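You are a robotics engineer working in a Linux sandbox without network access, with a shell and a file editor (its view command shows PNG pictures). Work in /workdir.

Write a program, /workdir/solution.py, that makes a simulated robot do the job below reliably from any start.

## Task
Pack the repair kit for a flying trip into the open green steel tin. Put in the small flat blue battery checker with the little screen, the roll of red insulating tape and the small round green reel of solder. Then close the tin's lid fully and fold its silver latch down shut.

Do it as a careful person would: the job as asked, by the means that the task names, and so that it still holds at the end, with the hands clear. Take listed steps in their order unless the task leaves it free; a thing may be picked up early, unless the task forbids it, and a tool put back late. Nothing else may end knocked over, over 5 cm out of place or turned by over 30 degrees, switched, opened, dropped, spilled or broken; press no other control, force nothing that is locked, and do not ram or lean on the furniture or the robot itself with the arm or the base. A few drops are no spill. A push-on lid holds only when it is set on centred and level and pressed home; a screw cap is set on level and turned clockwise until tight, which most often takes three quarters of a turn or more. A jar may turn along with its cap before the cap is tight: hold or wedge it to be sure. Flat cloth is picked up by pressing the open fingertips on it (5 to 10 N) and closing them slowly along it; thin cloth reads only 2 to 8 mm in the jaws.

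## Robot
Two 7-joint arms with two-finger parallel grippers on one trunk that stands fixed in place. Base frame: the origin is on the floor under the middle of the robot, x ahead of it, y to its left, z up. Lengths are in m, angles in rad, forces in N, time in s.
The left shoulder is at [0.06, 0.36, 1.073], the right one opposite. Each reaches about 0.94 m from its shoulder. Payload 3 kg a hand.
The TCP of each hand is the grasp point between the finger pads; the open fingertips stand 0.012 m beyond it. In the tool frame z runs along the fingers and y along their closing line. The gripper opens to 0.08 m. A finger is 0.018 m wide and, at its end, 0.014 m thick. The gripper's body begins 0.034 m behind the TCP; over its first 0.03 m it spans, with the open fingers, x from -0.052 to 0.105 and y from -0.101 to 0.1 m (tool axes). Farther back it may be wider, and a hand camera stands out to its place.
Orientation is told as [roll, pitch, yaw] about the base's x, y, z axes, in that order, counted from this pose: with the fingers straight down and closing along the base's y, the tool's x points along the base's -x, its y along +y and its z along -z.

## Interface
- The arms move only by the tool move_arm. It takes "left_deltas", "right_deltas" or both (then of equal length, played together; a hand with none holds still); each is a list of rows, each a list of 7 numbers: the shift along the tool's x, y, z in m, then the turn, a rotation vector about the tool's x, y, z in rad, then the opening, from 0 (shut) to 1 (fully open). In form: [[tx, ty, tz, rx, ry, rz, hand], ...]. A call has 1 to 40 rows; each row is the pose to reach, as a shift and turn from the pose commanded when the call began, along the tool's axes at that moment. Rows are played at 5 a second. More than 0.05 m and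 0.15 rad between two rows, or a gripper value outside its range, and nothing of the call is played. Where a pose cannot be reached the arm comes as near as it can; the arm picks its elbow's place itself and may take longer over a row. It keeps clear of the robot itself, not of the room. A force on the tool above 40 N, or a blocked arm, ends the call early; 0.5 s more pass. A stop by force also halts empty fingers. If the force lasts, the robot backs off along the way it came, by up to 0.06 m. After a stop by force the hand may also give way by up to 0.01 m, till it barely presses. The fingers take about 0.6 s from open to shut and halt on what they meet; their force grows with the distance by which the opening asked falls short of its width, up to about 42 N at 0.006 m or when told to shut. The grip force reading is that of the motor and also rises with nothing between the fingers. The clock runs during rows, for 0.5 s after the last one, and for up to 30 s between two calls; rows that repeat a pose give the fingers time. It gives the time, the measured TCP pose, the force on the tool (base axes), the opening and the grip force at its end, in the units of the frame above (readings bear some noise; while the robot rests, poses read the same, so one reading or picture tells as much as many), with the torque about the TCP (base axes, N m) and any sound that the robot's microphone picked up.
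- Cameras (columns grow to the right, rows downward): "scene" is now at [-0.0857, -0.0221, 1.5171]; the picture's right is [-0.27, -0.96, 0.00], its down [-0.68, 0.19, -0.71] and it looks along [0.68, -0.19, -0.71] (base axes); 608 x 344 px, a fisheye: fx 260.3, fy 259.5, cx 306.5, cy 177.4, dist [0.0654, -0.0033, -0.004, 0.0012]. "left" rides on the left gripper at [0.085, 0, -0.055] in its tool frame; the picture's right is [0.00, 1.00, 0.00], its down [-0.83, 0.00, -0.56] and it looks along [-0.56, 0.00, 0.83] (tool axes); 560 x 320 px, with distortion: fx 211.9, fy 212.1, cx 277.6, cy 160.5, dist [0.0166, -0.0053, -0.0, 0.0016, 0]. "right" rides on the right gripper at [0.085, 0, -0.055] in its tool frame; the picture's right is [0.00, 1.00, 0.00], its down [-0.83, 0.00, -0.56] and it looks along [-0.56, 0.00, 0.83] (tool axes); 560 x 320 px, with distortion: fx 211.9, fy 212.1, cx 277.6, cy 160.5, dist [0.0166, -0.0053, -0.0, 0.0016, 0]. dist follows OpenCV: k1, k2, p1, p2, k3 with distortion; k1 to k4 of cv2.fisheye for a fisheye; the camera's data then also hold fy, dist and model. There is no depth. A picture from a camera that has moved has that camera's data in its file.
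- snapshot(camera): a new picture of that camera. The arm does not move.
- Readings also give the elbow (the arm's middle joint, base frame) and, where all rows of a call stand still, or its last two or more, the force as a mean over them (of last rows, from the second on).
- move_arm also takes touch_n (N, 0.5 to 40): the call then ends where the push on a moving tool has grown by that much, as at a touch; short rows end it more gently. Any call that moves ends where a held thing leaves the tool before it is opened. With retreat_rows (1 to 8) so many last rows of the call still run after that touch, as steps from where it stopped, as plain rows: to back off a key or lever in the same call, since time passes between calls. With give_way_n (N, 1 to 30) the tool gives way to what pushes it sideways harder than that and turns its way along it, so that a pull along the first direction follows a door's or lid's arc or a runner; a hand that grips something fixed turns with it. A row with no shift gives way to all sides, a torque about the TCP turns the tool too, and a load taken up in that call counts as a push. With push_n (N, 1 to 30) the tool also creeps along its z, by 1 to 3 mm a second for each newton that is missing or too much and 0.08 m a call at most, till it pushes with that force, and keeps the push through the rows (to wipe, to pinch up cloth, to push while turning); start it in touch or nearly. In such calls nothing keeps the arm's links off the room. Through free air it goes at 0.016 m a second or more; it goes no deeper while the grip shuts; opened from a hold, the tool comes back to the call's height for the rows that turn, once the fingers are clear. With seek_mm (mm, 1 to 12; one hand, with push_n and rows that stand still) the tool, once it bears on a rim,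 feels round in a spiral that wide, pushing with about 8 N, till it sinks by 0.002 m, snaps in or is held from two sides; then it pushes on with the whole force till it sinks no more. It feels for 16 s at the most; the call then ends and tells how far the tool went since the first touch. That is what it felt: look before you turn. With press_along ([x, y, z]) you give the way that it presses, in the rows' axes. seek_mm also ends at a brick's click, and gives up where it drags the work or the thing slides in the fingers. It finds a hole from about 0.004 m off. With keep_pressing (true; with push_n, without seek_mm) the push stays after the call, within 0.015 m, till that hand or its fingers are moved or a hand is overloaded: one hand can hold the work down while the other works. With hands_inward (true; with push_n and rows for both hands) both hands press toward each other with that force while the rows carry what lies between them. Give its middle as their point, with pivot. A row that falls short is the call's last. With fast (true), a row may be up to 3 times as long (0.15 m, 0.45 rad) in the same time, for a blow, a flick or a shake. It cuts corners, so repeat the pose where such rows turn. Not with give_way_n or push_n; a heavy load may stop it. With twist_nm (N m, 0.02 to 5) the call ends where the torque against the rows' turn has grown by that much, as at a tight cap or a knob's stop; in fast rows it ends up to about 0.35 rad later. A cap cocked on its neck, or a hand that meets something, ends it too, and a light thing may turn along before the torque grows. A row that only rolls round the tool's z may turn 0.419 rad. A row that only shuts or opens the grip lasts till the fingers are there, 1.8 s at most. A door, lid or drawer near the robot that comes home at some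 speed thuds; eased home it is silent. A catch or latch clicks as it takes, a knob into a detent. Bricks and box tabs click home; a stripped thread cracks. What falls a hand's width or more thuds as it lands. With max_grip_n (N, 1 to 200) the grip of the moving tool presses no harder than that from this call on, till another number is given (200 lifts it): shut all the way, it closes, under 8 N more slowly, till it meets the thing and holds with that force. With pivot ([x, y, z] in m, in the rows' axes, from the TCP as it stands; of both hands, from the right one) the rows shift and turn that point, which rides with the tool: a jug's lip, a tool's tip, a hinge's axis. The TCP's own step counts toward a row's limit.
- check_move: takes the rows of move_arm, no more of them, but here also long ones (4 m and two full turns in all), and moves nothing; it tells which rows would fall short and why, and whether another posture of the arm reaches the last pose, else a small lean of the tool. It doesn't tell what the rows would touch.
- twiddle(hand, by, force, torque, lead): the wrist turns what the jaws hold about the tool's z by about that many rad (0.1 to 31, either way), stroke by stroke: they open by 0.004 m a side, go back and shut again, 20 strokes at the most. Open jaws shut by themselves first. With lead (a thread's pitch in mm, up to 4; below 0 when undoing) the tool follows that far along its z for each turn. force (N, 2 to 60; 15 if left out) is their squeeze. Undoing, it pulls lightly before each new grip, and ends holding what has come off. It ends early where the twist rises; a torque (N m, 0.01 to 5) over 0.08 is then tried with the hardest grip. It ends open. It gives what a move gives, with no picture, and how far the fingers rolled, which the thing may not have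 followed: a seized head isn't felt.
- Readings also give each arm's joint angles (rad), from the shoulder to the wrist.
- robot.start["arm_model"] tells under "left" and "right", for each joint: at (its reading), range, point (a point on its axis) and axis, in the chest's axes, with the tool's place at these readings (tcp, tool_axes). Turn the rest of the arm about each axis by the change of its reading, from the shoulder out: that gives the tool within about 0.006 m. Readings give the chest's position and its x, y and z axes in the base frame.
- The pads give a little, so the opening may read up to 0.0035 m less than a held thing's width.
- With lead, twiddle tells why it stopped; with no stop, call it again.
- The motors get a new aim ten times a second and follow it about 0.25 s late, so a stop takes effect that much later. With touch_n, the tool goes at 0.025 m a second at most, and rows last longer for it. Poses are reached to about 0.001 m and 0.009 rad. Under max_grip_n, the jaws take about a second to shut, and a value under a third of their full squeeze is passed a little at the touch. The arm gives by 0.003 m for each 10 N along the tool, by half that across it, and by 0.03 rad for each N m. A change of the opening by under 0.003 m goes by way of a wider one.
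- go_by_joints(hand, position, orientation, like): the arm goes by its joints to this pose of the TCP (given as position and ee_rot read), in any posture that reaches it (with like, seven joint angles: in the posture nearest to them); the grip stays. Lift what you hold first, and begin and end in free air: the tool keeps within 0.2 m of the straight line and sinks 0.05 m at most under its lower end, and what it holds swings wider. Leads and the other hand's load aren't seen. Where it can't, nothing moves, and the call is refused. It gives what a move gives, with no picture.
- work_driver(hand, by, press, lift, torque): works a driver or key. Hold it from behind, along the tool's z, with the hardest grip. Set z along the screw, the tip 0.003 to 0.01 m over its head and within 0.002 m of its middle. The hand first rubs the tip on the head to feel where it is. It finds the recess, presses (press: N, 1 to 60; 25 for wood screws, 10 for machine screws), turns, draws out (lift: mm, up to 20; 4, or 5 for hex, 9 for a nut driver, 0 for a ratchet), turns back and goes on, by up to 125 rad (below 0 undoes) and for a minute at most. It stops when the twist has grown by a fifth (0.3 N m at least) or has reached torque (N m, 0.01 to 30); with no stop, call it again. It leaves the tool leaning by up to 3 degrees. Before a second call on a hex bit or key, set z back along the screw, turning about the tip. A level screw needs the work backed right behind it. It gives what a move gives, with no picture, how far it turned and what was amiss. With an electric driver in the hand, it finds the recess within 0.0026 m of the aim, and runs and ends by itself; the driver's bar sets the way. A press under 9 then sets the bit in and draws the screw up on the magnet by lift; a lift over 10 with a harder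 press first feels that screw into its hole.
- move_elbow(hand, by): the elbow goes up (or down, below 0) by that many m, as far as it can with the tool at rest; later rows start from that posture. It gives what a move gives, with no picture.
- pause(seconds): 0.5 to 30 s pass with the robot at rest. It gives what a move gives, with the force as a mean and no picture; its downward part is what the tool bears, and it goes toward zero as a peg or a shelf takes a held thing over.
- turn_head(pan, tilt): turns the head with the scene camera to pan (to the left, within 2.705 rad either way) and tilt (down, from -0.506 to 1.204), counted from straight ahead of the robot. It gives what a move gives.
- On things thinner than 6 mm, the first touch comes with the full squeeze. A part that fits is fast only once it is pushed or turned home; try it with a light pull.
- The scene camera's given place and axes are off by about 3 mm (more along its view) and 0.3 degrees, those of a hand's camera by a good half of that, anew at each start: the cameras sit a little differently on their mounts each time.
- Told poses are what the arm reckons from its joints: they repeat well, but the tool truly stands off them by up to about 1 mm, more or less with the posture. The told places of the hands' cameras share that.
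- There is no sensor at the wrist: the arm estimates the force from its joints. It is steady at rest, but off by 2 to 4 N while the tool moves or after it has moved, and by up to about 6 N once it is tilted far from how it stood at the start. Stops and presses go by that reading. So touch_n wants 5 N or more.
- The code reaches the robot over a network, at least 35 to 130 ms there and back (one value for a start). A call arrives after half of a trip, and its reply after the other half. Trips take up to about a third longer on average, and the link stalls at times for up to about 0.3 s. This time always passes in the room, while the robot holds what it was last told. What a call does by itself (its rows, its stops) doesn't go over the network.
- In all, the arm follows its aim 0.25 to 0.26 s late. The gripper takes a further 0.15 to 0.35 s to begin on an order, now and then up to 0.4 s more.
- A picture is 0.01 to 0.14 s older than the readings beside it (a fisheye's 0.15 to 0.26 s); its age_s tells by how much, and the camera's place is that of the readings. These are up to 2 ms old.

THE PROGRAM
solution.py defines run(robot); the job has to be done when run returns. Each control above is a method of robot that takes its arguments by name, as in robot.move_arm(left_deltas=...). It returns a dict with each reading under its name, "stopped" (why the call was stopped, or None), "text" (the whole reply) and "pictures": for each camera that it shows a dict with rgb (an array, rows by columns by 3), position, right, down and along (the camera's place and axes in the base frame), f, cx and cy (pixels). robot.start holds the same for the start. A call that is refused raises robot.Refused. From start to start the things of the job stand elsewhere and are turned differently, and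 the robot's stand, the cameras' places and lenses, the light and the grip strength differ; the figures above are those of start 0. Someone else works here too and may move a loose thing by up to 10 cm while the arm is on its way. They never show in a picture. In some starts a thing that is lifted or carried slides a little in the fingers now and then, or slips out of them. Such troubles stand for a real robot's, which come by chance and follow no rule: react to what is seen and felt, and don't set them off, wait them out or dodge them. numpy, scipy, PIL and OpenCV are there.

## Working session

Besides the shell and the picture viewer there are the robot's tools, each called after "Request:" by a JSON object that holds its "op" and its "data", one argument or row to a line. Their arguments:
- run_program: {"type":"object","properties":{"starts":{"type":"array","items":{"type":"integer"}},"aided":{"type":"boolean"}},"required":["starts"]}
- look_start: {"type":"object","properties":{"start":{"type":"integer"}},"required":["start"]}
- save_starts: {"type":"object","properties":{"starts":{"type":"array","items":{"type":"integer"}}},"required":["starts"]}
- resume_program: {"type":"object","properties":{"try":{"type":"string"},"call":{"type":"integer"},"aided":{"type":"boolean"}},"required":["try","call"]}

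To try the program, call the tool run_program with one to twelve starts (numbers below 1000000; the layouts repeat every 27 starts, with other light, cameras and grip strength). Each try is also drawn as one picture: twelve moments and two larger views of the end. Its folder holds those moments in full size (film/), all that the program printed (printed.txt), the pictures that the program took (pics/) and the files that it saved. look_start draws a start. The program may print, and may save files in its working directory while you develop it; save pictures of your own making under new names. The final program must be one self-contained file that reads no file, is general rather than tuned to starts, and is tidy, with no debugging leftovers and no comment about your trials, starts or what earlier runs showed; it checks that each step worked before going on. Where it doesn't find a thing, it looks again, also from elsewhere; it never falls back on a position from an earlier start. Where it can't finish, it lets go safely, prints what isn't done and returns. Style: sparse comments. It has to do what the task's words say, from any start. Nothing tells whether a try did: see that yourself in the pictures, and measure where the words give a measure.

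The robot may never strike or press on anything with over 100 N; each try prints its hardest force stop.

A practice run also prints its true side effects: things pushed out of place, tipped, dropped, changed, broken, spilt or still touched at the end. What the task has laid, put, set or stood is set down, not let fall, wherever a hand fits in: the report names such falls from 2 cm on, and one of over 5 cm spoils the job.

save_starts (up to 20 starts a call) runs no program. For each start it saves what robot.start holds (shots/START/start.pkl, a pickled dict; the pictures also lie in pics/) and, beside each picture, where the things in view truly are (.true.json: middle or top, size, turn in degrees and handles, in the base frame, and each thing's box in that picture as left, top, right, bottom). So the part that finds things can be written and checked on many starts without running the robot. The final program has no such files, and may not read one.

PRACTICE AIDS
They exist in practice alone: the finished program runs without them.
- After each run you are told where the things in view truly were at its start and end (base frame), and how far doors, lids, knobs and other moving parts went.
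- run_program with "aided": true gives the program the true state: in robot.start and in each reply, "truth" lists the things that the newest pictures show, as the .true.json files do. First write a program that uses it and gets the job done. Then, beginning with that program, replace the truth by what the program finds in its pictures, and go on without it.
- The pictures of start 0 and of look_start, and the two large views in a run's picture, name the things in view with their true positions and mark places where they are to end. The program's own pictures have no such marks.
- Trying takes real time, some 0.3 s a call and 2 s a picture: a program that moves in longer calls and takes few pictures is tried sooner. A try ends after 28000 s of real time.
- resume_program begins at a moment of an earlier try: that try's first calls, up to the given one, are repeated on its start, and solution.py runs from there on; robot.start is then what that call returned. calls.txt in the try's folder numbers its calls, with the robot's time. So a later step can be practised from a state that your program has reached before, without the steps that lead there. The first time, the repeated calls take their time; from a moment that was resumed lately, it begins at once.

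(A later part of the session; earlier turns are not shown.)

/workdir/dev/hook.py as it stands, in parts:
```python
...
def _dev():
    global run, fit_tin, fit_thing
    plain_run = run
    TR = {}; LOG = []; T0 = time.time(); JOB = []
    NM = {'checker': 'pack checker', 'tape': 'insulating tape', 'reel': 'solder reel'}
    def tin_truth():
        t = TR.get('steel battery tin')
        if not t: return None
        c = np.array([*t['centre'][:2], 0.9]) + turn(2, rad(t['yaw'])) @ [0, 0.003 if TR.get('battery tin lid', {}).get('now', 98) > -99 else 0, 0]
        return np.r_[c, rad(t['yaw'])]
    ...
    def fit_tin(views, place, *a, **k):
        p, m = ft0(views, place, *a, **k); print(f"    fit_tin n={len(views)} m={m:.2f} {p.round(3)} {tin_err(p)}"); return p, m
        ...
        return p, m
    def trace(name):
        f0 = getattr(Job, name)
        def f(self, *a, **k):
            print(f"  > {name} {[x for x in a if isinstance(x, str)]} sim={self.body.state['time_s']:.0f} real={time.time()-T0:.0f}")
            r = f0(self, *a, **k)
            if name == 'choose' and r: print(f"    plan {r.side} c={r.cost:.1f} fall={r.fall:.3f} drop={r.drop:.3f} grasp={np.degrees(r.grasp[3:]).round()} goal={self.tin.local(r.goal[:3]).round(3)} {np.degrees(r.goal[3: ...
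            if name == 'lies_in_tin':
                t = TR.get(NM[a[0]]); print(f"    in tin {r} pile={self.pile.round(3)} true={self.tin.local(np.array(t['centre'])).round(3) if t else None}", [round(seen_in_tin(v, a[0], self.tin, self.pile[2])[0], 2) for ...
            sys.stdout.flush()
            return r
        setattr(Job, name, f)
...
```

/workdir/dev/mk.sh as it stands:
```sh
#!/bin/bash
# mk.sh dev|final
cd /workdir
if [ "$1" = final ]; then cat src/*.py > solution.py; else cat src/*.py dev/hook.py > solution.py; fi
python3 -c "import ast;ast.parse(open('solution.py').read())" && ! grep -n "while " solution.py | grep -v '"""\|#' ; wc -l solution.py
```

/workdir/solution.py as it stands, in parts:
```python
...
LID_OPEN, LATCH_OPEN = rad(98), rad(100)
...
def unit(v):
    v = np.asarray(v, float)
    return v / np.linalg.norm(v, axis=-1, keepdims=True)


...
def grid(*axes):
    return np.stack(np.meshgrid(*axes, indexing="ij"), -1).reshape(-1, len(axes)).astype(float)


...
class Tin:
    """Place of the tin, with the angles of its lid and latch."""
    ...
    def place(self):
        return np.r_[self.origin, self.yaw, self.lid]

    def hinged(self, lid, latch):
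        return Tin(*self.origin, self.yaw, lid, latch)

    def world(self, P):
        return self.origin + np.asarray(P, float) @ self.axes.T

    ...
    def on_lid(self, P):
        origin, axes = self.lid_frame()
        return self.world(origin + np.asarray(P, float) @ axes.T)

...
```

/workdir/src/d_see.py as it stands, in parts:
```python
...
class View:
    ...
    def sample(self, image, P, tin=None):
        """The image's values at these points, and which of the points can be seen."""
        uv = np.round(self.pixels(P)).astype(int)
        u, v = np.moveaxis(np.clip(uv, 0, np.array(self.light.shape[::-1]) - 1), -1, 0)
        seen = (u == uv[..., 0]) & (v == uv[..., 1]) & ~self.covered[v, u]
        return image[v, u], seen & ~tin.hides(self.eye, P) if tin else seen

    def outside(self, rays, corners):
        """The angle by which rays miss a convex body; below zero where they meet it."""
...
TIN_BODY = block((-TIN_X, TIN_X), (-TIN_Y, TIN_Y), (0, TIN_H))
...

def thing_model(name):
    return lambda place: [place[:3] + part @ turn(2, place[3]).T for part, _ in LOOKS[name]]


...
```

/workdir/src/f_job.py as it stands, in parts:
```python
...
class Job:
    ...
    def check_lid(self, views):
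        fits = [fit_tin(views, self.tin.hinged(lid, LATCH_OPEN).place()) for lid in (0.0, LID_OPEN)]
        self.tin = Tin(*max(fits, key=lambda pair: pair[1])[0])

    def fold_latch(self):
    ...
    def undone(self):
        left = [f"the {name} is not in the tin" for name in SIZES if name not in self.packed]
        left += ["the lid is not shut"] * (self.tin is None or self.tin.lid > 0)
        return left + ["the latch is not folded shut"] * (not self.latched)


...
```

```bash
cd /workdir && cut -c1-190 runs/013_start1/printed.txt | head -150
```

```text
  > survey [] sim=0 real=0
    view#0 scene tint=[ 0.08 -0.15]
    view#1 right tint=[ 0.15 -0.18]
    view#2 left tint=[ 0.06 -0.1 ]
    fit_tin n=3 m=0.94 [ 0.608 -0.055  0.902  4.652  1.71 ] err(tin xyz)=[-0.4 -2.6  1.9] +0.5 lid=98.0 latch=100.0
    fit_tin n=3 m=0.94 [ 0.608 -0.055  0.902  4.652  1.71 ] err(tin xyz)=[-0.4 -2.6  1.9] +0.5 lid=98.0 latch=100.0
    fit_tin n=3 m=0.94 [ 0.608 -0.055  0.902  4.652  1.71 ] err(tin xyz)=[-0.4 -2.6  1.9] +0.5 lid=98.0 latch=100.0
      1.9 go_b left dq=0.01  p=[0.3791, 0.2701, 1.4276] r=[0.0, -0.0, 0.0] F=[-2.4, -1.7, -0.5] w=0.08  
      3.4 go_b left dq=0.02  p=[0.3294, 0.4397, 1.4005] r=[-0.0, -0.0, 0.0] F=[-1.3, -1.0, -0.9] w=0.08  
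      5.3 go_b right dq=0.01  p=[0.4468, -0.3944, 1.393] r=[-0.0, -0.0, 0.0] F=[0.2, 0.5, 0.9] w=0.08  
      6.7 go_b right dq=0.02  p=[0.3303, -0.4388, 1.4004] r=[0.0, -0.0, 0.0] F=[0.8, -0.4, 0.6] w=0.08  
    view#3 left tint=[ 0.06 -0.09]
    view#4 right tint=[ 0.15 -0.19]
    view#5 scene tint=[ 0.11 -0.16]
    fit_tin n=6 m=0.93 [ 0.608 -0.055  0.902  4.646  1.71 ] err(tin xyz)=[-0.2 -3.5  2.2] +0.2 lid=98.0 latch=100.0
    fit_checker n=6 m=0.97 [0.633 0.18  0.902 1.821] err=[-4.1  0.1] +0 true=[0.637, 0.18, 0.913]
    fit_tape n=6 m=0.99 [ 0.562 -0.405  0.902  0.   ] err=[-3.7  0.5] +0 true=[0.566, -0.406, 0.909]
    fit_reel n=6 m=0.99 [ 0.609 -0.319  0.902  0.   ] err=[-4.7  0.8] +0 true=[0.614, -0.32, 0.911]
  > choose ['checker'] sim=8 real=15
    plan left c=2.8 fall=0.030 drop=0.030 grasp=[ 0.  0. 14.] goal=[-0.    -0.025  0.052] [  0.   0. 356.] hops=2 spot=None
  > take ['checker'] sim=8 real=20
  > park ['right'] sim=8 real=20
      20.8 go_b left dq=0.01  p=[0.5444, 0.3533, 1.2427] r=[-1.0, 0.0, 7.0] F=[-1.8, -0.2, 0.7] w=0.08  
      22.2 go_b left dq=0.04  p=[0.6209, 0.1777, 1.0203] r=[0.0, 0.0, 14.0] F=[-0.4, -0.8, 0.1] w=0.08  
    view#6 left tint=[ 0.06 -0.09]
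    fit_checker n=1 m=1.00 [0.635 0.181 0.902 1.826] err=[-2.2  0.7] +1 true=[0.637, 0.18, 0.913]
    fit_checker n=1 m=1.00 [0.635 0.181 0.902 1.826] err=[-2.2  0.7] +1 true=[0.637, 0.18, 0.913]
      26.6 move left rows=12 {'touch_n': 8} p=[0.6229, 0.1776, 0.9706] r=[-0.0, 0.0, 15.0] F=[-1.9, 0.2, 0.0] w=0.08  
    view#7 left tint=[ 0.07 -0.1 ]
    fit_checker n=1 m=0.97 [0.636 0.18  0.902 1.826] err=[-1.5  0.4] +1 true=[0.637, 0.18, 0.913]
    fit_checker n=1 m=0.97 [0.636 0.18  0.902 1.826] err=[-1.5  0.4] +1 true=[0.637, 0.18, 0.913]
      30.4 move left rows=13 {'touch_n': 8} p=[0.6243, 0.1775, 0.9203] r=[0.0, 0.0, 15.0] F=[-0.8, -1.2, -0.6] w=0.08  
      32.1 move left rows=5  p=[0.6243, 0.1775, 0.9203] r=[-0.0, 0.0, 15.0] F=[-1.2, -0.6, -0.2] w=0.0616  
      33.9 move left rows=6  p=[0.621, 0.1775, 1.0203] r=[-0.0, 0.0, 14.0] F=[-0.8, -0.2, -0.9] w=0.0616  
      34.9 go_b left dq=0.04  p=[0.6004, 0.0926, 1.1071] r=[0.0, -2.0, -2.0] F=[-0.7, -1.8, -0.5] w=0.0616  
      36.8 go_b left dq=0.00  p=[0.5824, -0.0531, 1.0852] r=[0.0, -0.0, -3.0] F=[-1.1, 0.5, -0.3] w=0.0616  
  > put_in ['checker'] sim=37 real=40
    view#8 left tint=[ 0.07 -0.1 ]
    view#9 scene tint=[ 0.11 -0.16]
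    fit_tin n=2 m=0.90 [ 0.609 -0.055  0.902  4.648  1.71 ] err(tin xyz)=[ 0.4 -2.3  2.2] +0.3 lid=98.0 latch=100.0
      38.8 move left rows=2 {'touch_n': 8} p=[0.5838, -0.0542, 1.085] r=[0.0, -0.0, -3.0] F=[-2.2, -1.6, -1.6] w=0.0616  
      44.1 move left rows=24 {'touch_n': 8} p=[0.584, -0.0543, 0.9744] r=[0.0, -0.0, -3.0] F=[-1.6, -1.4, -2.2] w=0.0616  
      47.1 move left rows=12 {'touch_n': 7} p=[0.5839, -0.0538, 0.9542] r=[0.0, -0.0, -3.0] F=[-0.2, -0.9, -1.1] w=0.0616  
      48.6 move left rows=3  p=[0.5839, -0.0538, 0.9543] r=[0.0, -0.0, -3.0] F=[-1.0, -0.4, -0.6] w=0.0796  
      50.6 move left rows=7  p=[0.5836, -0.054, 1.0848] r=[0.0, -0.0, -3.0] F=[-1.5, 0.3, 0.8] w=0.0796  
  > peek ['checker', 'left'] sim=51 real=55
      51.9 move left rows=4  p=[0.6183, -0.0559, 1.1251] r=[0.0, 0.0, -3.0] F=[-0.9, 0.4, -0.9] w=0.0796  
    view#10 left tint=[ 0.07 -0.1 ]
  > lies_in_tin ['checker'] sim=52 real=57
    in tin True pile=[-0.    -0.013  0.023] true=[ 0.    -0.012  0.015] [np.float64(0.49)]
  > recover [] sim=52 real=57
  > choose ['tape'] sim=52 real=57
    plan right c=1.9 fall=0.017 drop=0.017 grasp=[ 0.  0. 15.] goal=[ 0.    -0.013  0.056] [  0.   0. 356.] hops=2 spot=None
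  > take ['tape'] sim=52 real=60
  > park ['left'] sim=52 real=60
      56.4 go_b left dq=0.08  p=[0.6104, 0.1699, 1.2639] r=[0.0, -0.0, -2.0] F=[-0.9, -1.0, -0.4] w=0.0796  
      57.9 go_b left dq=0.00  p=[0.4983, 0.3499, 1.3578] r=[0.0, 0.0, -1.0] F=[-1.6, -0.8, 0.0] w=0.0796  
      60.0 go_b left dq=0.01  p=[0.3303, 0.4399, 1.4002] r=[0.0, 0.0, -0.0] F=[-2.0, -0.4, 0.1] w=0.0796  
      62.2 go_b right dq=0.01  p=[0.4996, -0.4419, 1.2273] r=[-0.0, 0.0, 8.0] F=[0.3, -0.5, 3.2] w=0.08  
      63.7 go_b right dq=0.03  p=[0.5619, -0.4054, 1.0183] r=[0.0, 0.0, 15.0] F=[1.7, 0.3, 1.8] w=0.08  
    view#11 right tint=[ 0.15 -0.19]
    fit_tape n=1 m=1.00 [ 0.564 -0.407  0.902  0.   ] err=[-2.  -1.3] +0 true=[0.566, -0.406, 0.909]
    fit_tape n=1 m=1.00 [ 0.564 -0.407  0.902  0.   ] err=[-2.  -1.3] +0 true=[0.566, -0.406, 0.909]
      66.9 move right rows=12 {'touch_n': 8} p=[0.564, -0.4072, 0.9681] r=[0.0, 0.0, 15.0] F=[0.7, 0.5, 1.5] w=0.08  
    view#12 right tint=[ 0.14 -0.18]
    fit_tape n=1 m=1.00 [ 0.564 -0.407  0.902  0.   ] err=[-1.5 -1.3] +0 true=[0.566, -0.406, 0.909]
    fit_tape n=1 m=1.00 [ 0.564 -0.407  0.902  0.   ] err=[-1.5 -1.3] +0 true=[0.566, -0.406, 0.909]
      70.3 move right rows=13 {'touch_n': 8} p=[0.5646, -0.4072, 0.9185] r=[0.0, 0.0, 15.0] F=[0.1, -0.4, 1.9] w=0.08  
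      72.3 move right rows=5  p=[0.5646, -0.4071, 0.9185] r=[0.0, 0.0, 15.0] F=[0.4, -0.3, 2.0] w=0.061  
      74.0 move right rows=6  p=[0.5619, -0.4059, 1.0188] r=[0.0, 0.0, 15.0] F=[2.0, -0.1, 0.0] w=0.061  
      75.6 go_b right dq=0.17  p=[0.5925, -0.2007, 1.0932] r=[0.0, 0.0, 3.0] F=[2.4, -0.5, 0.3] w=0.061  
      76.9 go_b right dq=0.02  p=[0.5958, -0.0546, 1.0831] r=[-0.0, 0.0, -4.0] F=[1.1, 0.2, 1.1] w=0.061  
  > put_in ['tape'] sim=77 real=79
    view#13 right tint=[ 0.14 -0.18]
    view#14 scene tint=[ 0.12 -0.16]
    fit_tin n=2 m=0.91 [ 0.61  -0.055  0.902  4.648  1.71 ] err(tin xyz)=[-0.3 -1.4  2.2] +0.3 lid=98.0 latch=100.0
      78.1 move right rows=2 {'touch_n': 8} p=[0.5963, -0.0541, 1.0833] r=[-0.0, 0.0, -4.0] F=[0.9, -0.2, 1.7] w=0.061  
      83.3 move right rows=23 {'touch_n': 8} p=[0.5966, -0.0539, 0.9785] r=[-0.0, 0.0, -4.0] F=[0.8, -0.1, 1.9] w=0.061  
      86.4 move right rows=13 {'touch_n': 7} p=[0.5966, -0.0539, 0.955] r=[-0.0, 0.0, -4.0] F=[-1.5, -0.9, 4.9] w=0.061  
      88.0 move right rows=3  p=[0.5964, -0.0539, 0.9549] r=[-0.0, 0.0, -4.0] F=[-0.6, -0.3, 5.2] w=0.08  
      89.9 move right rows=7  p=[0.596, -0.0544, 1.0839] r=[0.0, 0.0, -4.0] F=[1.4, 0.6, 1.7] w=0.08  
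  > peek ['tape', 'right'] sim=90 real=93
      91.3 move right rows=4  p=[0.631, -0.0564, 1.1233] r=[-0.0, 0.0, -4.0] F=[-0.1, 0.1, 2.2] w=0.08  
    view#15 right tint=[ 0.14 -0.18]
  > lies_in_tin ['tape'] sim=91 real=94
    in tin True pile=[ 0.    -0.013  0.042] true=[-0.    -0.01   0.036] [np.float64(0.44)]
  > recover [] sim=91 real=94
  > choose ['reel'] sim=91 real=94
    plan right c=1.0 fall=0.003 drop=0.003 grasp=[  0.   0. 315.] goal=[ 0.    -0.013  0.061] [  0.   0. 356.] hops=2 spot=None
  > take ['reel'] sim=91 real=100
  > park ['left'] sim=91 real=100
      97.5 move right rows=3  p=[0.6309, -0.0565, 1.1234] r=[-0.0, 0.0, -4.0] F=[-0.2, 0.0, 2.2] w=0.0699  
      99.4 go_b right dq=0.02  p=[0.5861, -0.2434, 1.1155] r=[5.0, -1.0, -29.0] F=[0.8, 0.4, 1.7] w=0.0699  
      100.4 go_b right dq=0.04  p=[0.6089, -0.3197, 1.018] r=[-0.0, 0.0, -45.0] F=[0.0, 0.8, 2.1] w=0.0699  
    view#16 right tint=[ 0.14 -0.18]
    fit_reel n=1 m=1.00 [ 0.613 -0.32   0.902  0.   ] err=[-1.3  0.3] +0 true=[0.614, -0.32, 0.911]
    fit_reel n=1 m=1.00 [ 0.613 -0.32   0.902  0.   ] err=[-1.3  0.3] +0 true=[0.614, -0.32, 0.911]
      103.6 move right rows=12 {'touch_n': 8} p=[0.6127, -0.3194, 0.9683] r=[0.0, 0.0, -45.0] F=[0.7, 0.1, 2.8] w=0.0699  
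    view#17 right tint=[ 0.14 -0.18]
    fit_reel n=1 m=1.00 [ 0.613 -0.32   0.902  0.   ] err=[-1.2  0.3] +0 true=[0.614, -0.32, 0.911]
    fit_reel n=1 m=1.00 [ 0.613 -0.32   0.902  0.   ] err=[-1.2  0.3] +0 true=[0.614, -0.32, 0.911]
      107.0 move right rows=13 {'touch_n': 8} p=[0.613, -0.3194, 0.919] r=[0.0, 0.0, -45.0] F=[1.8, -0.9, 2.8] w=0.0699  
      109.2 move right rows=5  p=[0.6131, -0.3193, 0.9187] r=[0.0, 0.0, -45.0] F=[1.7, -0.7, 2.8] w=0.0469  
      110.9 move right rows=6  p=[0.6085, -0.3193, 1.0186] r=[0.0, 0.0, -45.0] F=[1.4, -0.6, -0.1] w=0.0469  
      111.9 go_b right dq=0.03  p=[0.5708, -0.242, 1.0753] r=[-1.0, 1.0, -38.0] F=[1.0, -0.6, 0.5] w=0.0469  
      113.2 go_b right dq=0.06  p=[0.5963, -0.0538, 1.083] r=[0.0, 0.0, -4.0] F=[0.8, -1.8, -0.8] w=0.0469  
  > put_in ['reel'] sim=113 real=118
    view#18 right tint=[ 0.14 -0.17]
    view#19 scene tint=[ 0.12 -0.16]
    fit_tin n=2 m=0.90 [ 0.61  -0.055  0.902  4.649  1.71 ] err(tin xyz)=[ 0.1 -1.4  2.2] +0.4 lid=98.0 latch=100.0
      114.3 move right rows=2 {'touch_n': 8} p=[0.5961, -0.0539, 1.0837] r=[-0.0, 0.0, -4.0] F=[1.3, -0.6, -0.1] w=0.0469  
      119.3 move right rows=22 {'touch_n': 8} p=[0.5965, -0.0548, 0.9829] r=[-0.0, 0.0, -4.0] F=[0.7, -0.9, 1.0] w=0.0469  
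      122.2 move right rows=16 {'touch_n': 7} p=[0.5966, -0.054, 0.9667] r=[-0.0, 0.0, -4.0] F=[0.9, -1.2, 1.2] w=0.0469 stopped in row 12 (right hand): the force on the tool change 
      123.8 move right rows=3  p=[0.5966, -0.054, 0.9669] r=[-0.0, 0.0, -4.0] F=[0.8, -1.1, 2.3] w=0.0699  
      125.5 move right rows=6  p=[0.5961, -0.0551, 1.0838] r=[-0.0, 0.0, -4.0] F=[1.5, -0.6, -0.3] w=0.0699  
  > peek ['reel', 'right'] sim=126 real=130
      126.9 move right rows=4  p=[0.6309, -0.0576, 1.1236] r=[-0.0, 0.0, -4.0] F=[0.2, -0.3, 0.2] w=0.0699  
    view#20 right tint=[ 0.14 -0.18]
  > lies_in_tin ['reel'] sim=127 real=132
    in tin True pile=[ 0.    -0.013  0.064] true=[-0.    -0.013  0.057] [np.float64(0.75)]
  > recover [] sim=127 real=132
  > shut_lid [] sim=127 real=132
  > park ['left'] sim=127 real=132
      129.3 go_b right dq=0.02  p=[0.6465, -0.0624, 1.2864] r=[8.0, -9.0, 30.0] F=[1.5, -1.0, 1.3] w=0.0699  
      133.3 go_b right dq=0.05  p=[0.6967, -0.0609, 1.2568] r=[0.0, 15.0, 176.0] F=[0.4, 0.1, 2.6] w=0.0699  
    view#21 right tint=[ 0.13 -0.16]
    view#22 scene tint=[ 0.12 -0.16]
    fit_tin n=2 m=0.87 [ 0.612 -0.056  0.902  4.644  1.71 ] err(tin xyz)=[0.8 0.7 2.2] +0.1 lid=98.0 latch=100.0
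      136.9 move right rows=14 {'touch_n': 8} p=[0.7147, -0.0633, 1.1989] r=[0.0, 15.0, 176.0] F=[1.3, 0.5, 1.7] w=0.0699  
      141.3 move right rows=5 {'max_grip_n': 10} p=[0.7147, -0.0629, 1.199] r=[0.0, 15.0, 176.0] F=[1.3, 0.5, 1.6] w=0.032  
      148.6 move right rows=34  p=[0.5137, -0.0493, 1.0486] r=[0.0, 15.0, 176.0] F=[0.0, -0.9, 1.6] w=0.032  ['heard: thud']
      150.0 move right rows=3 {'max_grip_n': 200} p=[0.5137, -0.0493, 1.0485] r=[0.0, 15.0, 176.0] F=[1.5, -1.1, 2.2] w=0.0559  
      151.2 move right rows=3  p=[0.5134, -0.0498, 1.0887] r=[0.0, 15.0, 176.0] F=[0.6, -0.6, 1.3] w=0.0559  
    view#23 right tint=[ 0.13 -0.17]
    view#24 scene tint=[ 0.12 -0.16]
    fit_tin n=2 m=0.92 [ 0.611 -0.057  0.902  4.649  0.   ] err(tin xyz)=[0.3 1.2 2.2] +0.4 lid=-0.0 latch=100.0
    fit_tin n=2 m=0.87 [ 0.609 -0.057  0.902  4.645  1.71 ] err(tin xyz)=[ 0.7 -1.2  2.2] +0.2 lid=-0.0 latch=100.0
  > fold_latch [] sim=151 real=156
  > park ['right'] sim=151 real=157
      154.7 go_b right dq=0.02  p=[0.5132, -0.2972, 1.2624] r=[-7.0, 6.0, 85.0] F=[0.4, -0.5, 1.9] w=0.0559  
      156.8 go_b right dq=0.01  p=[0.3307, -0.4397, 1.4003] r=[-0.0, 0.0, -0.0] F=[0.9, -0.1, 1.3] w=0.0559  
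      159.7 move left rows=5  p=[0.3303, 0.4397, 1.4] r=[0.0, 0.0, -0.0] F=[-0.1, 1.0, -0.2] w=0.0  
      162.1 go_b left dq=0.02  p=[0.5278, 0.2576, 1.274] r=[3.0, -4.0, -0.0] F=[-1.9, 0.5, 0.4] w=0.0  
      163.8 go_b left dq=0.14  p=[0.5047, -0.0495, 1.0928] r=[0.0, -10.0, -4.0] F=[-2.7, 0.3, -2.1] w=0.0  
    view#25 left tint=[ 0.06 -0.1 ]
    view#26 scene tint=[ 0.12 -0.16]
    fit_tin n=2 m=0.85 [ 0.607 -0.056  0.902  4.65   0.   ] err(tin xyz)=[ 0.2 -2.7  2.2] +0.4 lid=-0.0 latch=100.0
      166.3 move left rows=5  p=[0.5015, -0.0502, 1.0427] r=[0.0, -10.0, -3.0] F=[-1.2, 0.2, -0.1] w=0.0  
      169.1 move left rows=11 {'touch_n': 12} p=[0.5126, -0.05, 1.0123] r=[0.0, -10.0, -3.0] F=[-1.2, -0.6, 0.6] w=0.0  
      170.1 move left rows=2 {'touch_n': 12} p=[0.5148, -0.0502, 1.0128] r=[0.0, -10.0, -3.0] F=[-3.2, -0.7, -0.3] w=0.0  
```

View /workdir/runs/013_start1/film.png

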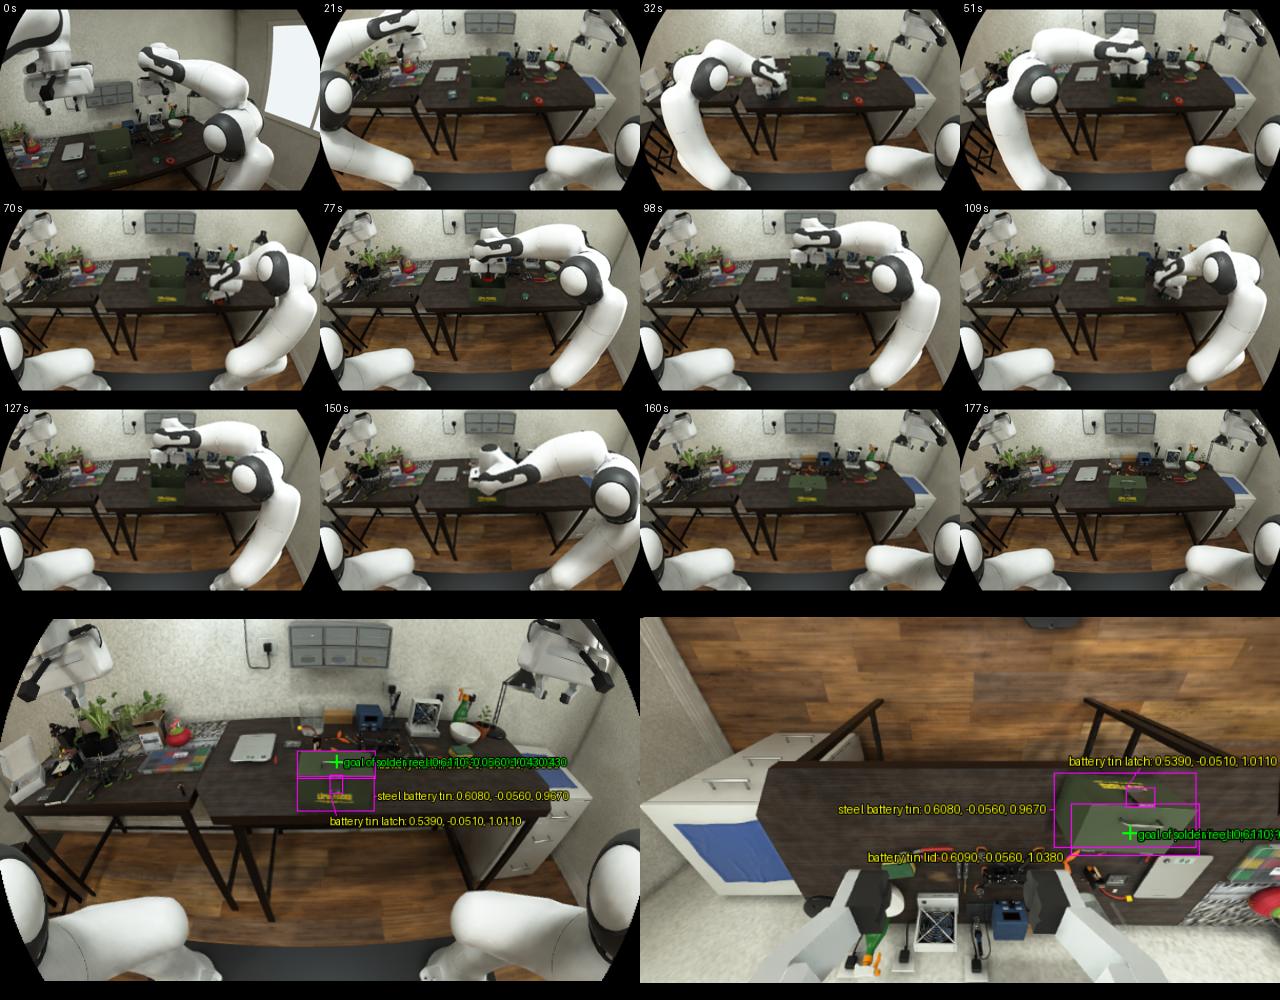

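```bash
cd /workdir && cat > dev/ed.py <<'E'
def sub(f,a,b):
    f='/workdir/'+f
    s=open(f).read(); assert s.count(a)==1,(f,a,s.count(a)); open(f,'w').write(s.replace(a,b))
E
python3 - <<'E'
import sys; sys.path.insert(0,'dev')
from ed import sub
sub('src/f_job.py','''        left += ["the lid is not shut"] * (self.tin is None or self.tin.lid > 0)
        return left + ["the latch is not folded shut"] * (not self.latched)
''','''        if self.tin is None or self.tin.lid > 0:
            left.append("the lid is not shut")
        if not self.latched:
            left.append("the latch is not folded shut")
        return left
''')
sub('src/f_job.py','''        fits = [fit_tin(views, self.tin.hinged(lid, LATCH_OPEN).place()) for lid in (0.0, LID_OPEN)]
        self.tin = Tin(*max(fits, key=lambda pair: pair[1])[0])
''','''        standing = lid_standing(views, self.tin)
        if standing is not None:
            self.tin = self.tin.hinged(LID_OPEN if standing > 0.5 else 0.0, LATCH_OPEN)
''')
sub('src/d_see.py','''def thing_model(name):''','''def lid_standing(views, tin):
    """How green it is where only an open lid would show, or None where the views cannot tell."""
    points = tin.hinged(LID_OPEN, LATCH_OPEN).on_lid(grid(np.linspace(-0.09, 0.09, 19), np.linspace(-0.12, -0.03, 10), [0]))
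    shown = []
    for view in views:
        green, seen = view.sample(view.green[..., 0], points)
        shown += list(green[seen & (view.outside(unit(points - view.eye), tin.world(TIN_BODY)) > 0.015)])
    return np.mean(shown) if len(shown) > 20 else None


def thing_model(name):''')
sub('dev/hook.py','global run, fit_tin, fit_thing','global run, fit_tin, fit_thing, lid_standing')
sub('dev/hook.py','''    def trace(name):''','''    ls0 = lid_standing
    def lid_standing(*a):
        r = ls0(*a); print('    lid_standing', r, TR.get('battery tin lid', {}).get('now')); return r
    def trace(name):''')
E
dev/mk.sh dev
```

```text
434:            while chain[-1] != 1:
1762 solution.py
```

Request:
{"op": "run_program", "data": {
  "starts": [0,2,3,4,7,8,12,16,17,22,24,26],
  "aided": true
}}

```text
start 0: the program ran to its end; ended at 566 s after 342 calls; force stops 0; side effects: solder reel is still touched; pack checker was let fall 2 cm into its place; picture: runs/014_start0/film.png
truly, at the start (base frame, m): pack checker middle [0.683, 0.366, 0.913], turned -125.0 degrees; steel battery tin middle [0.66, 0.138, 0.967], turned 6.0 degrees; insulating tape middle [0.638, -0.229, 0.909], turned -160.0 degrees; solder reel middle [0.786, -0.368, 0.911], turned -122.0 degrees; battery tin lid middle [0.652, 0.217, 1.104], turned to 98.0 degrees (shut 0.0, open 98.0); battery tin latch middle [0.649, 0.24, 1.191], turned to 100.0 degrees (shut 0.0, open 100.0)
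truly, at the end (base frame, m): pack checker middle [0.661, 0.124, 0.917], turned 7.0 degrees; steel battery tin middle [0.66, 0.138, 0.967], turned 6.0 degrees; insulating tape middle [0.663, 0.124, 0.938], turned -154.0 degrees; solder reel middle [0.33, -0.42, 1.395], turned -124.0 degrees; battery tin lid middle [0.652, 0.217, 1.104], turned to 98.0 degrees (shut 0.0, open 98.0); battery tin latch middle [0.649, 0.24, 1.191], turned to 100.0 degrees (shut 0.0, open 100.0)
truly, parts that move: battery tin lid turns from 0 (shut) to 98 (open) degrees: 98 at the start, 98 to 98 on the way, 98 at the end; battery tin latch turns from 0 (shut) to 100 (open) degrees: 100 at the start, 100 to 100 on the way, 100 at the end; case clip turns from 0 (shut) to 90 (open) degrees: -0 at the start, -0 to -0 on the way, -0 at the end; kitchen scale tare button slides from 0 (shut) to 2 (open) mm: -0 at the start, -0 to -0 on the way, -0 at the end; second drone motor turns from 0 (shut) to 360 (open) degrees: -0 at the start, -0 to -0 on the way, -0 at the end; second drone motor turns from 0 (shut) to 360 (open) degrees: -0 at the start, -0 to -0 on the way, -0 at the end; second drone motor turns from 0 (shut) to 360 (open) degrees: -0 at the start, -0 to -0 on the way, -0 at the end; second drone motor turns from 0 (shut) to 360 (open) degrees: -0 at the start, -0 to -0 on the way, -0 at the end
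ile=[-0.    -0.014  0.042] true=[-0.392 -0.518  0.496] [np.float64(0.0)]
  > view_of [] sim=535 real=705
  > park ['right'] sim=535 real=705
      537.6 go_b left dq=0.02  p=[0.642, 0.1963, 1.3172] r=[2.0, 10.0, 60.0] F=[0.4, -0.8, -1.5] w=0.0795  
      539.8 go_b left dq=0.02  p=[0.7, 0.0276, 1.113] r=[0.0, 25.0, 60.0] F=[0.4, -1.5, -0.5] w=0.0795  
    view#106 left tint=[ 0.17 -0.15]
  > lies_in_tin ['reel'] sim=540 real=710
    in tin False pile=[-0.    -0.014  0.042] true=[-0.392 -0.518  0.496] [np.float64(0.01)]
  > view_of [] sim=540 real=710
  > park ['right'] sim=540 real=710
      544.3 go_b left dq=0.01  p=[0.7495, 0.0654, 1.1401] r=[-6.0, -7.0, -50.0] F=[-0.1, -0.6, -1.7] w=0.0795  
      547.6 go_b left dq=0.05  p=[0.7961, 0.1092, 1.1847] r=[3.0, 14.0, -160.0] F=[1.3, -0.3, -2.1] w=0.0795  
      549.0 go_b left dq=0.02  p=[0.8373, 0.1626, 1.1733] r=[0.0, 25.0, 180.0] F=[1.8, -1.7, -1.0] w=0.0795  
    view#107 left tint=[ 0.17 -0.15]
    fit_reel n=1 m=0.33 [0.959 0.577 0.899 0.   ] err=[629.3 998.2] +0 true=[0.33, -0.421, 1.395]
  > lies_in_tin ['reel'] sim=549 real=722
    in tin False pile=[-0.    -0.014  0.042] true=[-0.392 -0.518  0.496] [np.float64(0.02)]
  > view_of [] sim=549 real=722
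  > park ['left'] sim=549 real=722
      551.8 go_b left dq=0.04  p=[0.7176, 0.3204, 1.3006] r=[13.0, 10.0, -118.0] F=[1.1, 0.0, -2.6] w=0.0795  
      553.7 go_b left dq=0.02  p=[0.5336, 0.4183, 1.3789] r=[8.0, -1.0, -59.0] F=[1.2, -0.8, -1.2] w=0.0795  
      555.8 go_b left dq=0.01  p=[0.3292, 0.44, 1.4002] r=[0.0, -0.0, 0.0] F=[1.1, 0.1, -1.0] w=0.0795  
      558.5 go_b right dq=0.01  p=[0.5086, -0.2189, 1.2902] r=[-7.0, 11.0, 65.0] F=[0.5, -0.4, -0.9] w=0.08  
      561.0 go_b right dq=0.04  p=[0.4093, 0.1406, 1.1135] r=[-0.0, 25.0, 140.0] F=[-1.0, 0.3, -0.5] w=0.0798  
    view#108 right tint=[ 0.15 -0.16]
  > lies_in_tin ['reel'] sim=561 real=739
    in tin False pile=[-0.    -0.014  0.042] true=[-0.263  0.017  0.21 ] [np.float64(0.0)]
Trouble: the reel was not found.
  > recover [] sim=561 real=739
  > finish [] sim=561 real=739
  > recover [] sim=561 real=739
  > park ['left'] sim=561 real=739
  > park ['right'] sim=561 real=739
      564.1 go_b right dq=0.02  p=[0.5098, -0.2181, 1.2903] r=[-8.0, 12.0, 65.0] F=[0.6, -0.9, -0.9] w=0.08  
      566.1 go_b right dq=0.02  p=[0.3299, -0.4389, 1.4] r=[-0.0, 0.0, 0.0] F=[0.7, 0.5, 0.2] w=0.0798  
Not done: the reel is not in the tin; the lid is not shut; the latch is not folded shut.
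real=745 cpu=54

start 2: the program ran to its end; ended at 171 s after 94 calls; force stops 0; side effects: none; picture: runs/014_start2/film.png
truly, at the start (base frame, m): pack checker middle [0.662, 0.306, 0.913], turned 172.0 degrees; steel battery tin middle [0.66, -0.042, 0.967], turned 11.0 degrees; insulating tape middle [0.563, -0.214, 0.909], turned 107.0 degrees; solder reel middle [0.59, -0.305, 0.911], turned -30.0 degrees; battery tin lid middle [0.645, 0.036, 1.104], turned to 98.0 degrees (shut 0.0, open 98.0); battery tin latch middle [0.641, 0.058, 1.191], turned to 100.0 degrees (shut 0.0, open 100.0)
truly, at the end (base frame, m): pack checker middle [0.663, -0.053, 0.917], turned -170.0 degrees; steel battery tin middle [0.66, -0.042, 0.967], turned 11.0 degrees; insulating tape middle [0.663, -0.06, 0.939], turned 132.0 degrees; battery tin lid middle [0.66, -0.041, 1.038], turned to -0.0 degrees (shut 0.0, open 98.0); battery tin latch middle [0.673, -0.11, 1.011], turned to 0.1 degrees (shut 0.0, open 100.0)
truly, parts that move: battery tin lid turns from 0 (shut) to 98 (open) degrees: 98 at the start, -0 to 98 on the way, -0 at the end; battery tin latch turns from 0 (shut) to 100 (open) degrees: 100 at the start, 0.1 to 100 on the way, 0.1 at the end; case clip turns from 0 (shut) to 90 (open) degrees: -0 at the start, -0 to -0 on the way, -0 at the end; kitchen scale tare button slides from 0 (shut) to 2 (open) mm: -0 at the start, -0 to -0 on the way, -0 at the end; key ring turns from -5 (shut) to 150 (open) degrees: -0.5 at the start, -0.5 to -0.5 on the way, -0.5 at the end; second drone motor turns from 0 (shut) to 360 (open) degrees: -0 at the start, -0 to -0 on the way, -0 at the end; top middle parts cabinet drawer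 slides from 0 (shut) to 125 (open) mm: 0 at the start, 0 to 0 on the way, 0 at the end; top left parts cabinet drawer slides from 0 (shut) to 125 (open) mm: 0 at the start, 0 to 0 on the way, 0 at the end
] sim=134 real=224
      136.4 go_b right dq=0.03  p=[0.6535, 0.0184, 1.2517] r=[2.0, -11.0, 94.0] F=[0.7, -0.5, -0.1] w=0.0704  
      138.1 go_b right dq=0.04  p=[0.6435, 0.0475, 1.2564] r=[0.0, -15.0, 100.0] F=[1.2, -0.3, -1.3] w=0.0704  
    view#23 right tint=[ 0.17 -0.12]
    view#24 scene tint=[ 0.02 -0.08]
    fit_tin n=2 m=0.93 [ 0.66  -0.038  0.902  6.465  1.71 ] err(tin xyz)=[0.4 1.  1.5] -0.6 lid=98.0 latch=100.0
      142.4 move right rows=14 {'touch_n': 8} p=[0.6409, 0.0639, 1.1982] r=[0.0, -15.0, 100.0] F=[2.7, 0.4, 0.6] w=0.0704  
      146.4 move right rows=5 {'max_grip_n': 10} p=[0.6408, 0.0639, 1.1982] r=[0.0, -15.0, 100.0] F=[2.4, 0.3, 0.4] w=0.032  
      153.7 move right rows=34  p=[0.6777, -0.1344, 1.0493] r=[-0.0, -15.0, 101.0] F=[1.8, -1.6, 3.7] w=0.032  
      155.5 move right rows=3 {'max_grip_n': 200} p=[0.6772, -0.1341, 1.0475] r=[-0.0, -15.0, 101.0] F=[1.9, 1.0, -0.1] w=0.056  
      156.7 move right rows=3  p=[0.6772, -0.1343, 1.0874] r=[0.0, -15.0, 101.0] F=[1.0, -0.3, -1.1] w=0.056  
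    view#25 right tint=[ 0.16 -0.1 ]
    view#26 scene tint=[ 0.03 -0.08]
    lid_standing 0.0048358077 -0.0
  > fold_latch [] sim=157 real=253
  > park ['left'] sim=157 real=253
      159.3 move right rows=5  p=[0.6773, -0.1341, 1.0875] r=[-0.0, -15.0, 101.0] F=[1.1, -0.2, -1.2] w=0.0  
      160.3 go_b right dq=0.02  p=[0.6786, -0.1423, 1.0925] r=[0.0, -10.0, 100.0] F=[0.8, 0.5, -0.4] w=0.0  
    view#27 right tint=[ 0.15 -0.1 ]
    view#28 scene tint=[ 0.03 -0.08]
    fit_tin n=2 m=0.88 [ 0.661 -0.038  0.902  6.462  0.   ] err(tin xyz)=[1.6 0.7 1.5] -0.7 lid=-0.0 latch=96.7
      161.9 move right rows=4  p=[0.6798, -0.1422, 1.0421] r=[0.0, -10.0, 100.0] F=[0.5, 1.0, -2.0] w=0.0  
      164.6 move right rows=11 {'touch_n': 12} p=[0.678, -0.1317, 1.0115] r=[0.0, -10.0, 100.0] F=[1.1, -0.7, -0.5] w=0.0  
      165.6 move right rows=2 {'touch_n': 12} p=[0.6769, -0.1293, 1.012] r=[0.0, -10.0, 100.0] F=[0.9, 0.7, -0.2] w=0.0  ['heard: click']
      167.4 move right rows=6  p=[0.679, -0.1421, 1.0918] r=[0.0, -10.0, 100.0] F=[1.5, 0.0, -0.1] w=0.0  
  > finish [] sim=167 real=265
  > recover [] sim=167 real=265
  > park ['left'] sim=167 real=265
  > park ['right'] sim=167 real=265
      169.7 go_b right dq=0.01  p=[0.5591, -0.3386, 1.2894] r=[4.0, -5.0, 52.0] F=[1.9, 0.5, -0.2] w=0.0  
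      171.3 go_b right dq=0.02  p=[0.3299, -0.4394, 1.4001] r=[0.0, -0.0, -0.0] F=[0.4, -1.0, -0.3] w=0.0  
The kit is packed and the tin is latched.
real=268 cpu=26

start 3: the program ran to its end; ended at 181 s after 99 calls; force stops 0; side effects: none; picture: runs/014_start3/film.png
truly, at the start (base frame, m): pack checker middle [0.796, 0.316, 0.913], turned -114.0 degrees; steel battery tin middle [0.727, 0.165, 0.967], turned 1.0 degrees; insulating tape middle [0.613, -0.009, 0.909], turned 174.0 degrees; solder reel middle [0.723, -0.023, 0.911], turned 61.0 degrees; battery tin lid middle [0.725, 0.245, 1.104], turned to 98.0 degrees (shut 0.0, open 98.0); battery tin latch middle [0.725, 0.267, 1.191], turned to 100.0 degrees (shut 0.0, open 100.0)
truly, at the end (base frame, m): steel battery tin middle [0.729, 0.165, 0.967], turned 1.0 degrees; battery tin lid middle [0.729, 0.166, 1.038], turned to -0.0 degrees (shut 0.0, open 98.0); battery tin latch middle [0.73, 0.096, 1.011], turned to 0.1 degrees (shut 0.0, open 100.0)
truly, parts that move: battery tin lid turns from 0 (shut) to 98 (open) degrees: 98 at the start, -0 to 98 on the way, -0 at the end; battery tin latch turns from 0 (shut) to 100 (open) degrees: 100 at the start, 0.1 to 100 on the way, 0.1 at the end; case clip turns from 0 (shut) to 90 (open) degrees: -0 at the start, -0 to -0 on the way, -0 at the end; heat-shrink case lid turns from 0 (shut) to 100 (open) degrees: -0 at the start, -0 to -0 on the way, -0 at the end; kitchen scale tare button slides from 0 (shut) to 2 (open) mm: -0 at the start, -0 to -0 on the way, -0 at the end; second drone motor turns from 0 (shut) to 360 (open) degrees: -0 at the start, -0 to -0 on the way, -0 at the end; second drone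 motor turns from 0 (shut) to 360 (open) degrees: -0 at the start, -0 to -0 on the way, -0 at the end; second drone motor turns from 0 (shut) to 360 (open) degrees: -0 at the start, -0 to -0 on the way, -0 at the end
 n=2 m=0.93 [0.729 0.167 0.9   6.295 1.71 ] err(tin xyz)=[ 2.4 -1.5  0.4] -0.3 lid=98.0 latch=100.0
      147.1 move left rows=14 {'touch_n': 8} p=[0.7283, 0.2698, 1.197] r=[0.0, -30.0, -89.0] F=[0.4, 0.9, 0.5] w=0.0703  
      151.7 move left rows=5 {'max_grip_n': 10} p=[0.7273, 0.2701, 1.1975] r=[0.0, -30.0, -89.0] F=[-4.4, 1.1, 0.9] w=0.0319  
      159.1 move left rows=34  p=[0.7307, 0.0688, 1.0473] r=[0.0, 16.0, -89.0] F=[0.5, -0.6, -0.7] w=0.0319  ['heard: thud']
      160.6 move left rows=3 {'max_grip_n': 200} p=[0.7307, 0.0689, 1.0465] r=[0.0, 16.0, -89.0] F=[1.4, -0.9, -1.5] w=0.0559  
      161.8 move left rows=3  p=[0.7303, 0.0687, 1.0865] r=[0.0, 16.0, -89.0] F=[0.2, -1.3, -2.5] w=0.0559  
    view#25 left tint=[ 0.11 -0.09]
    view#26 scene tint=[ 0.11 -0.13]
    lid_standing None -0.0
  > fold_latch [] sim=162 real=229
  > park ['right'] sim=162 real=230
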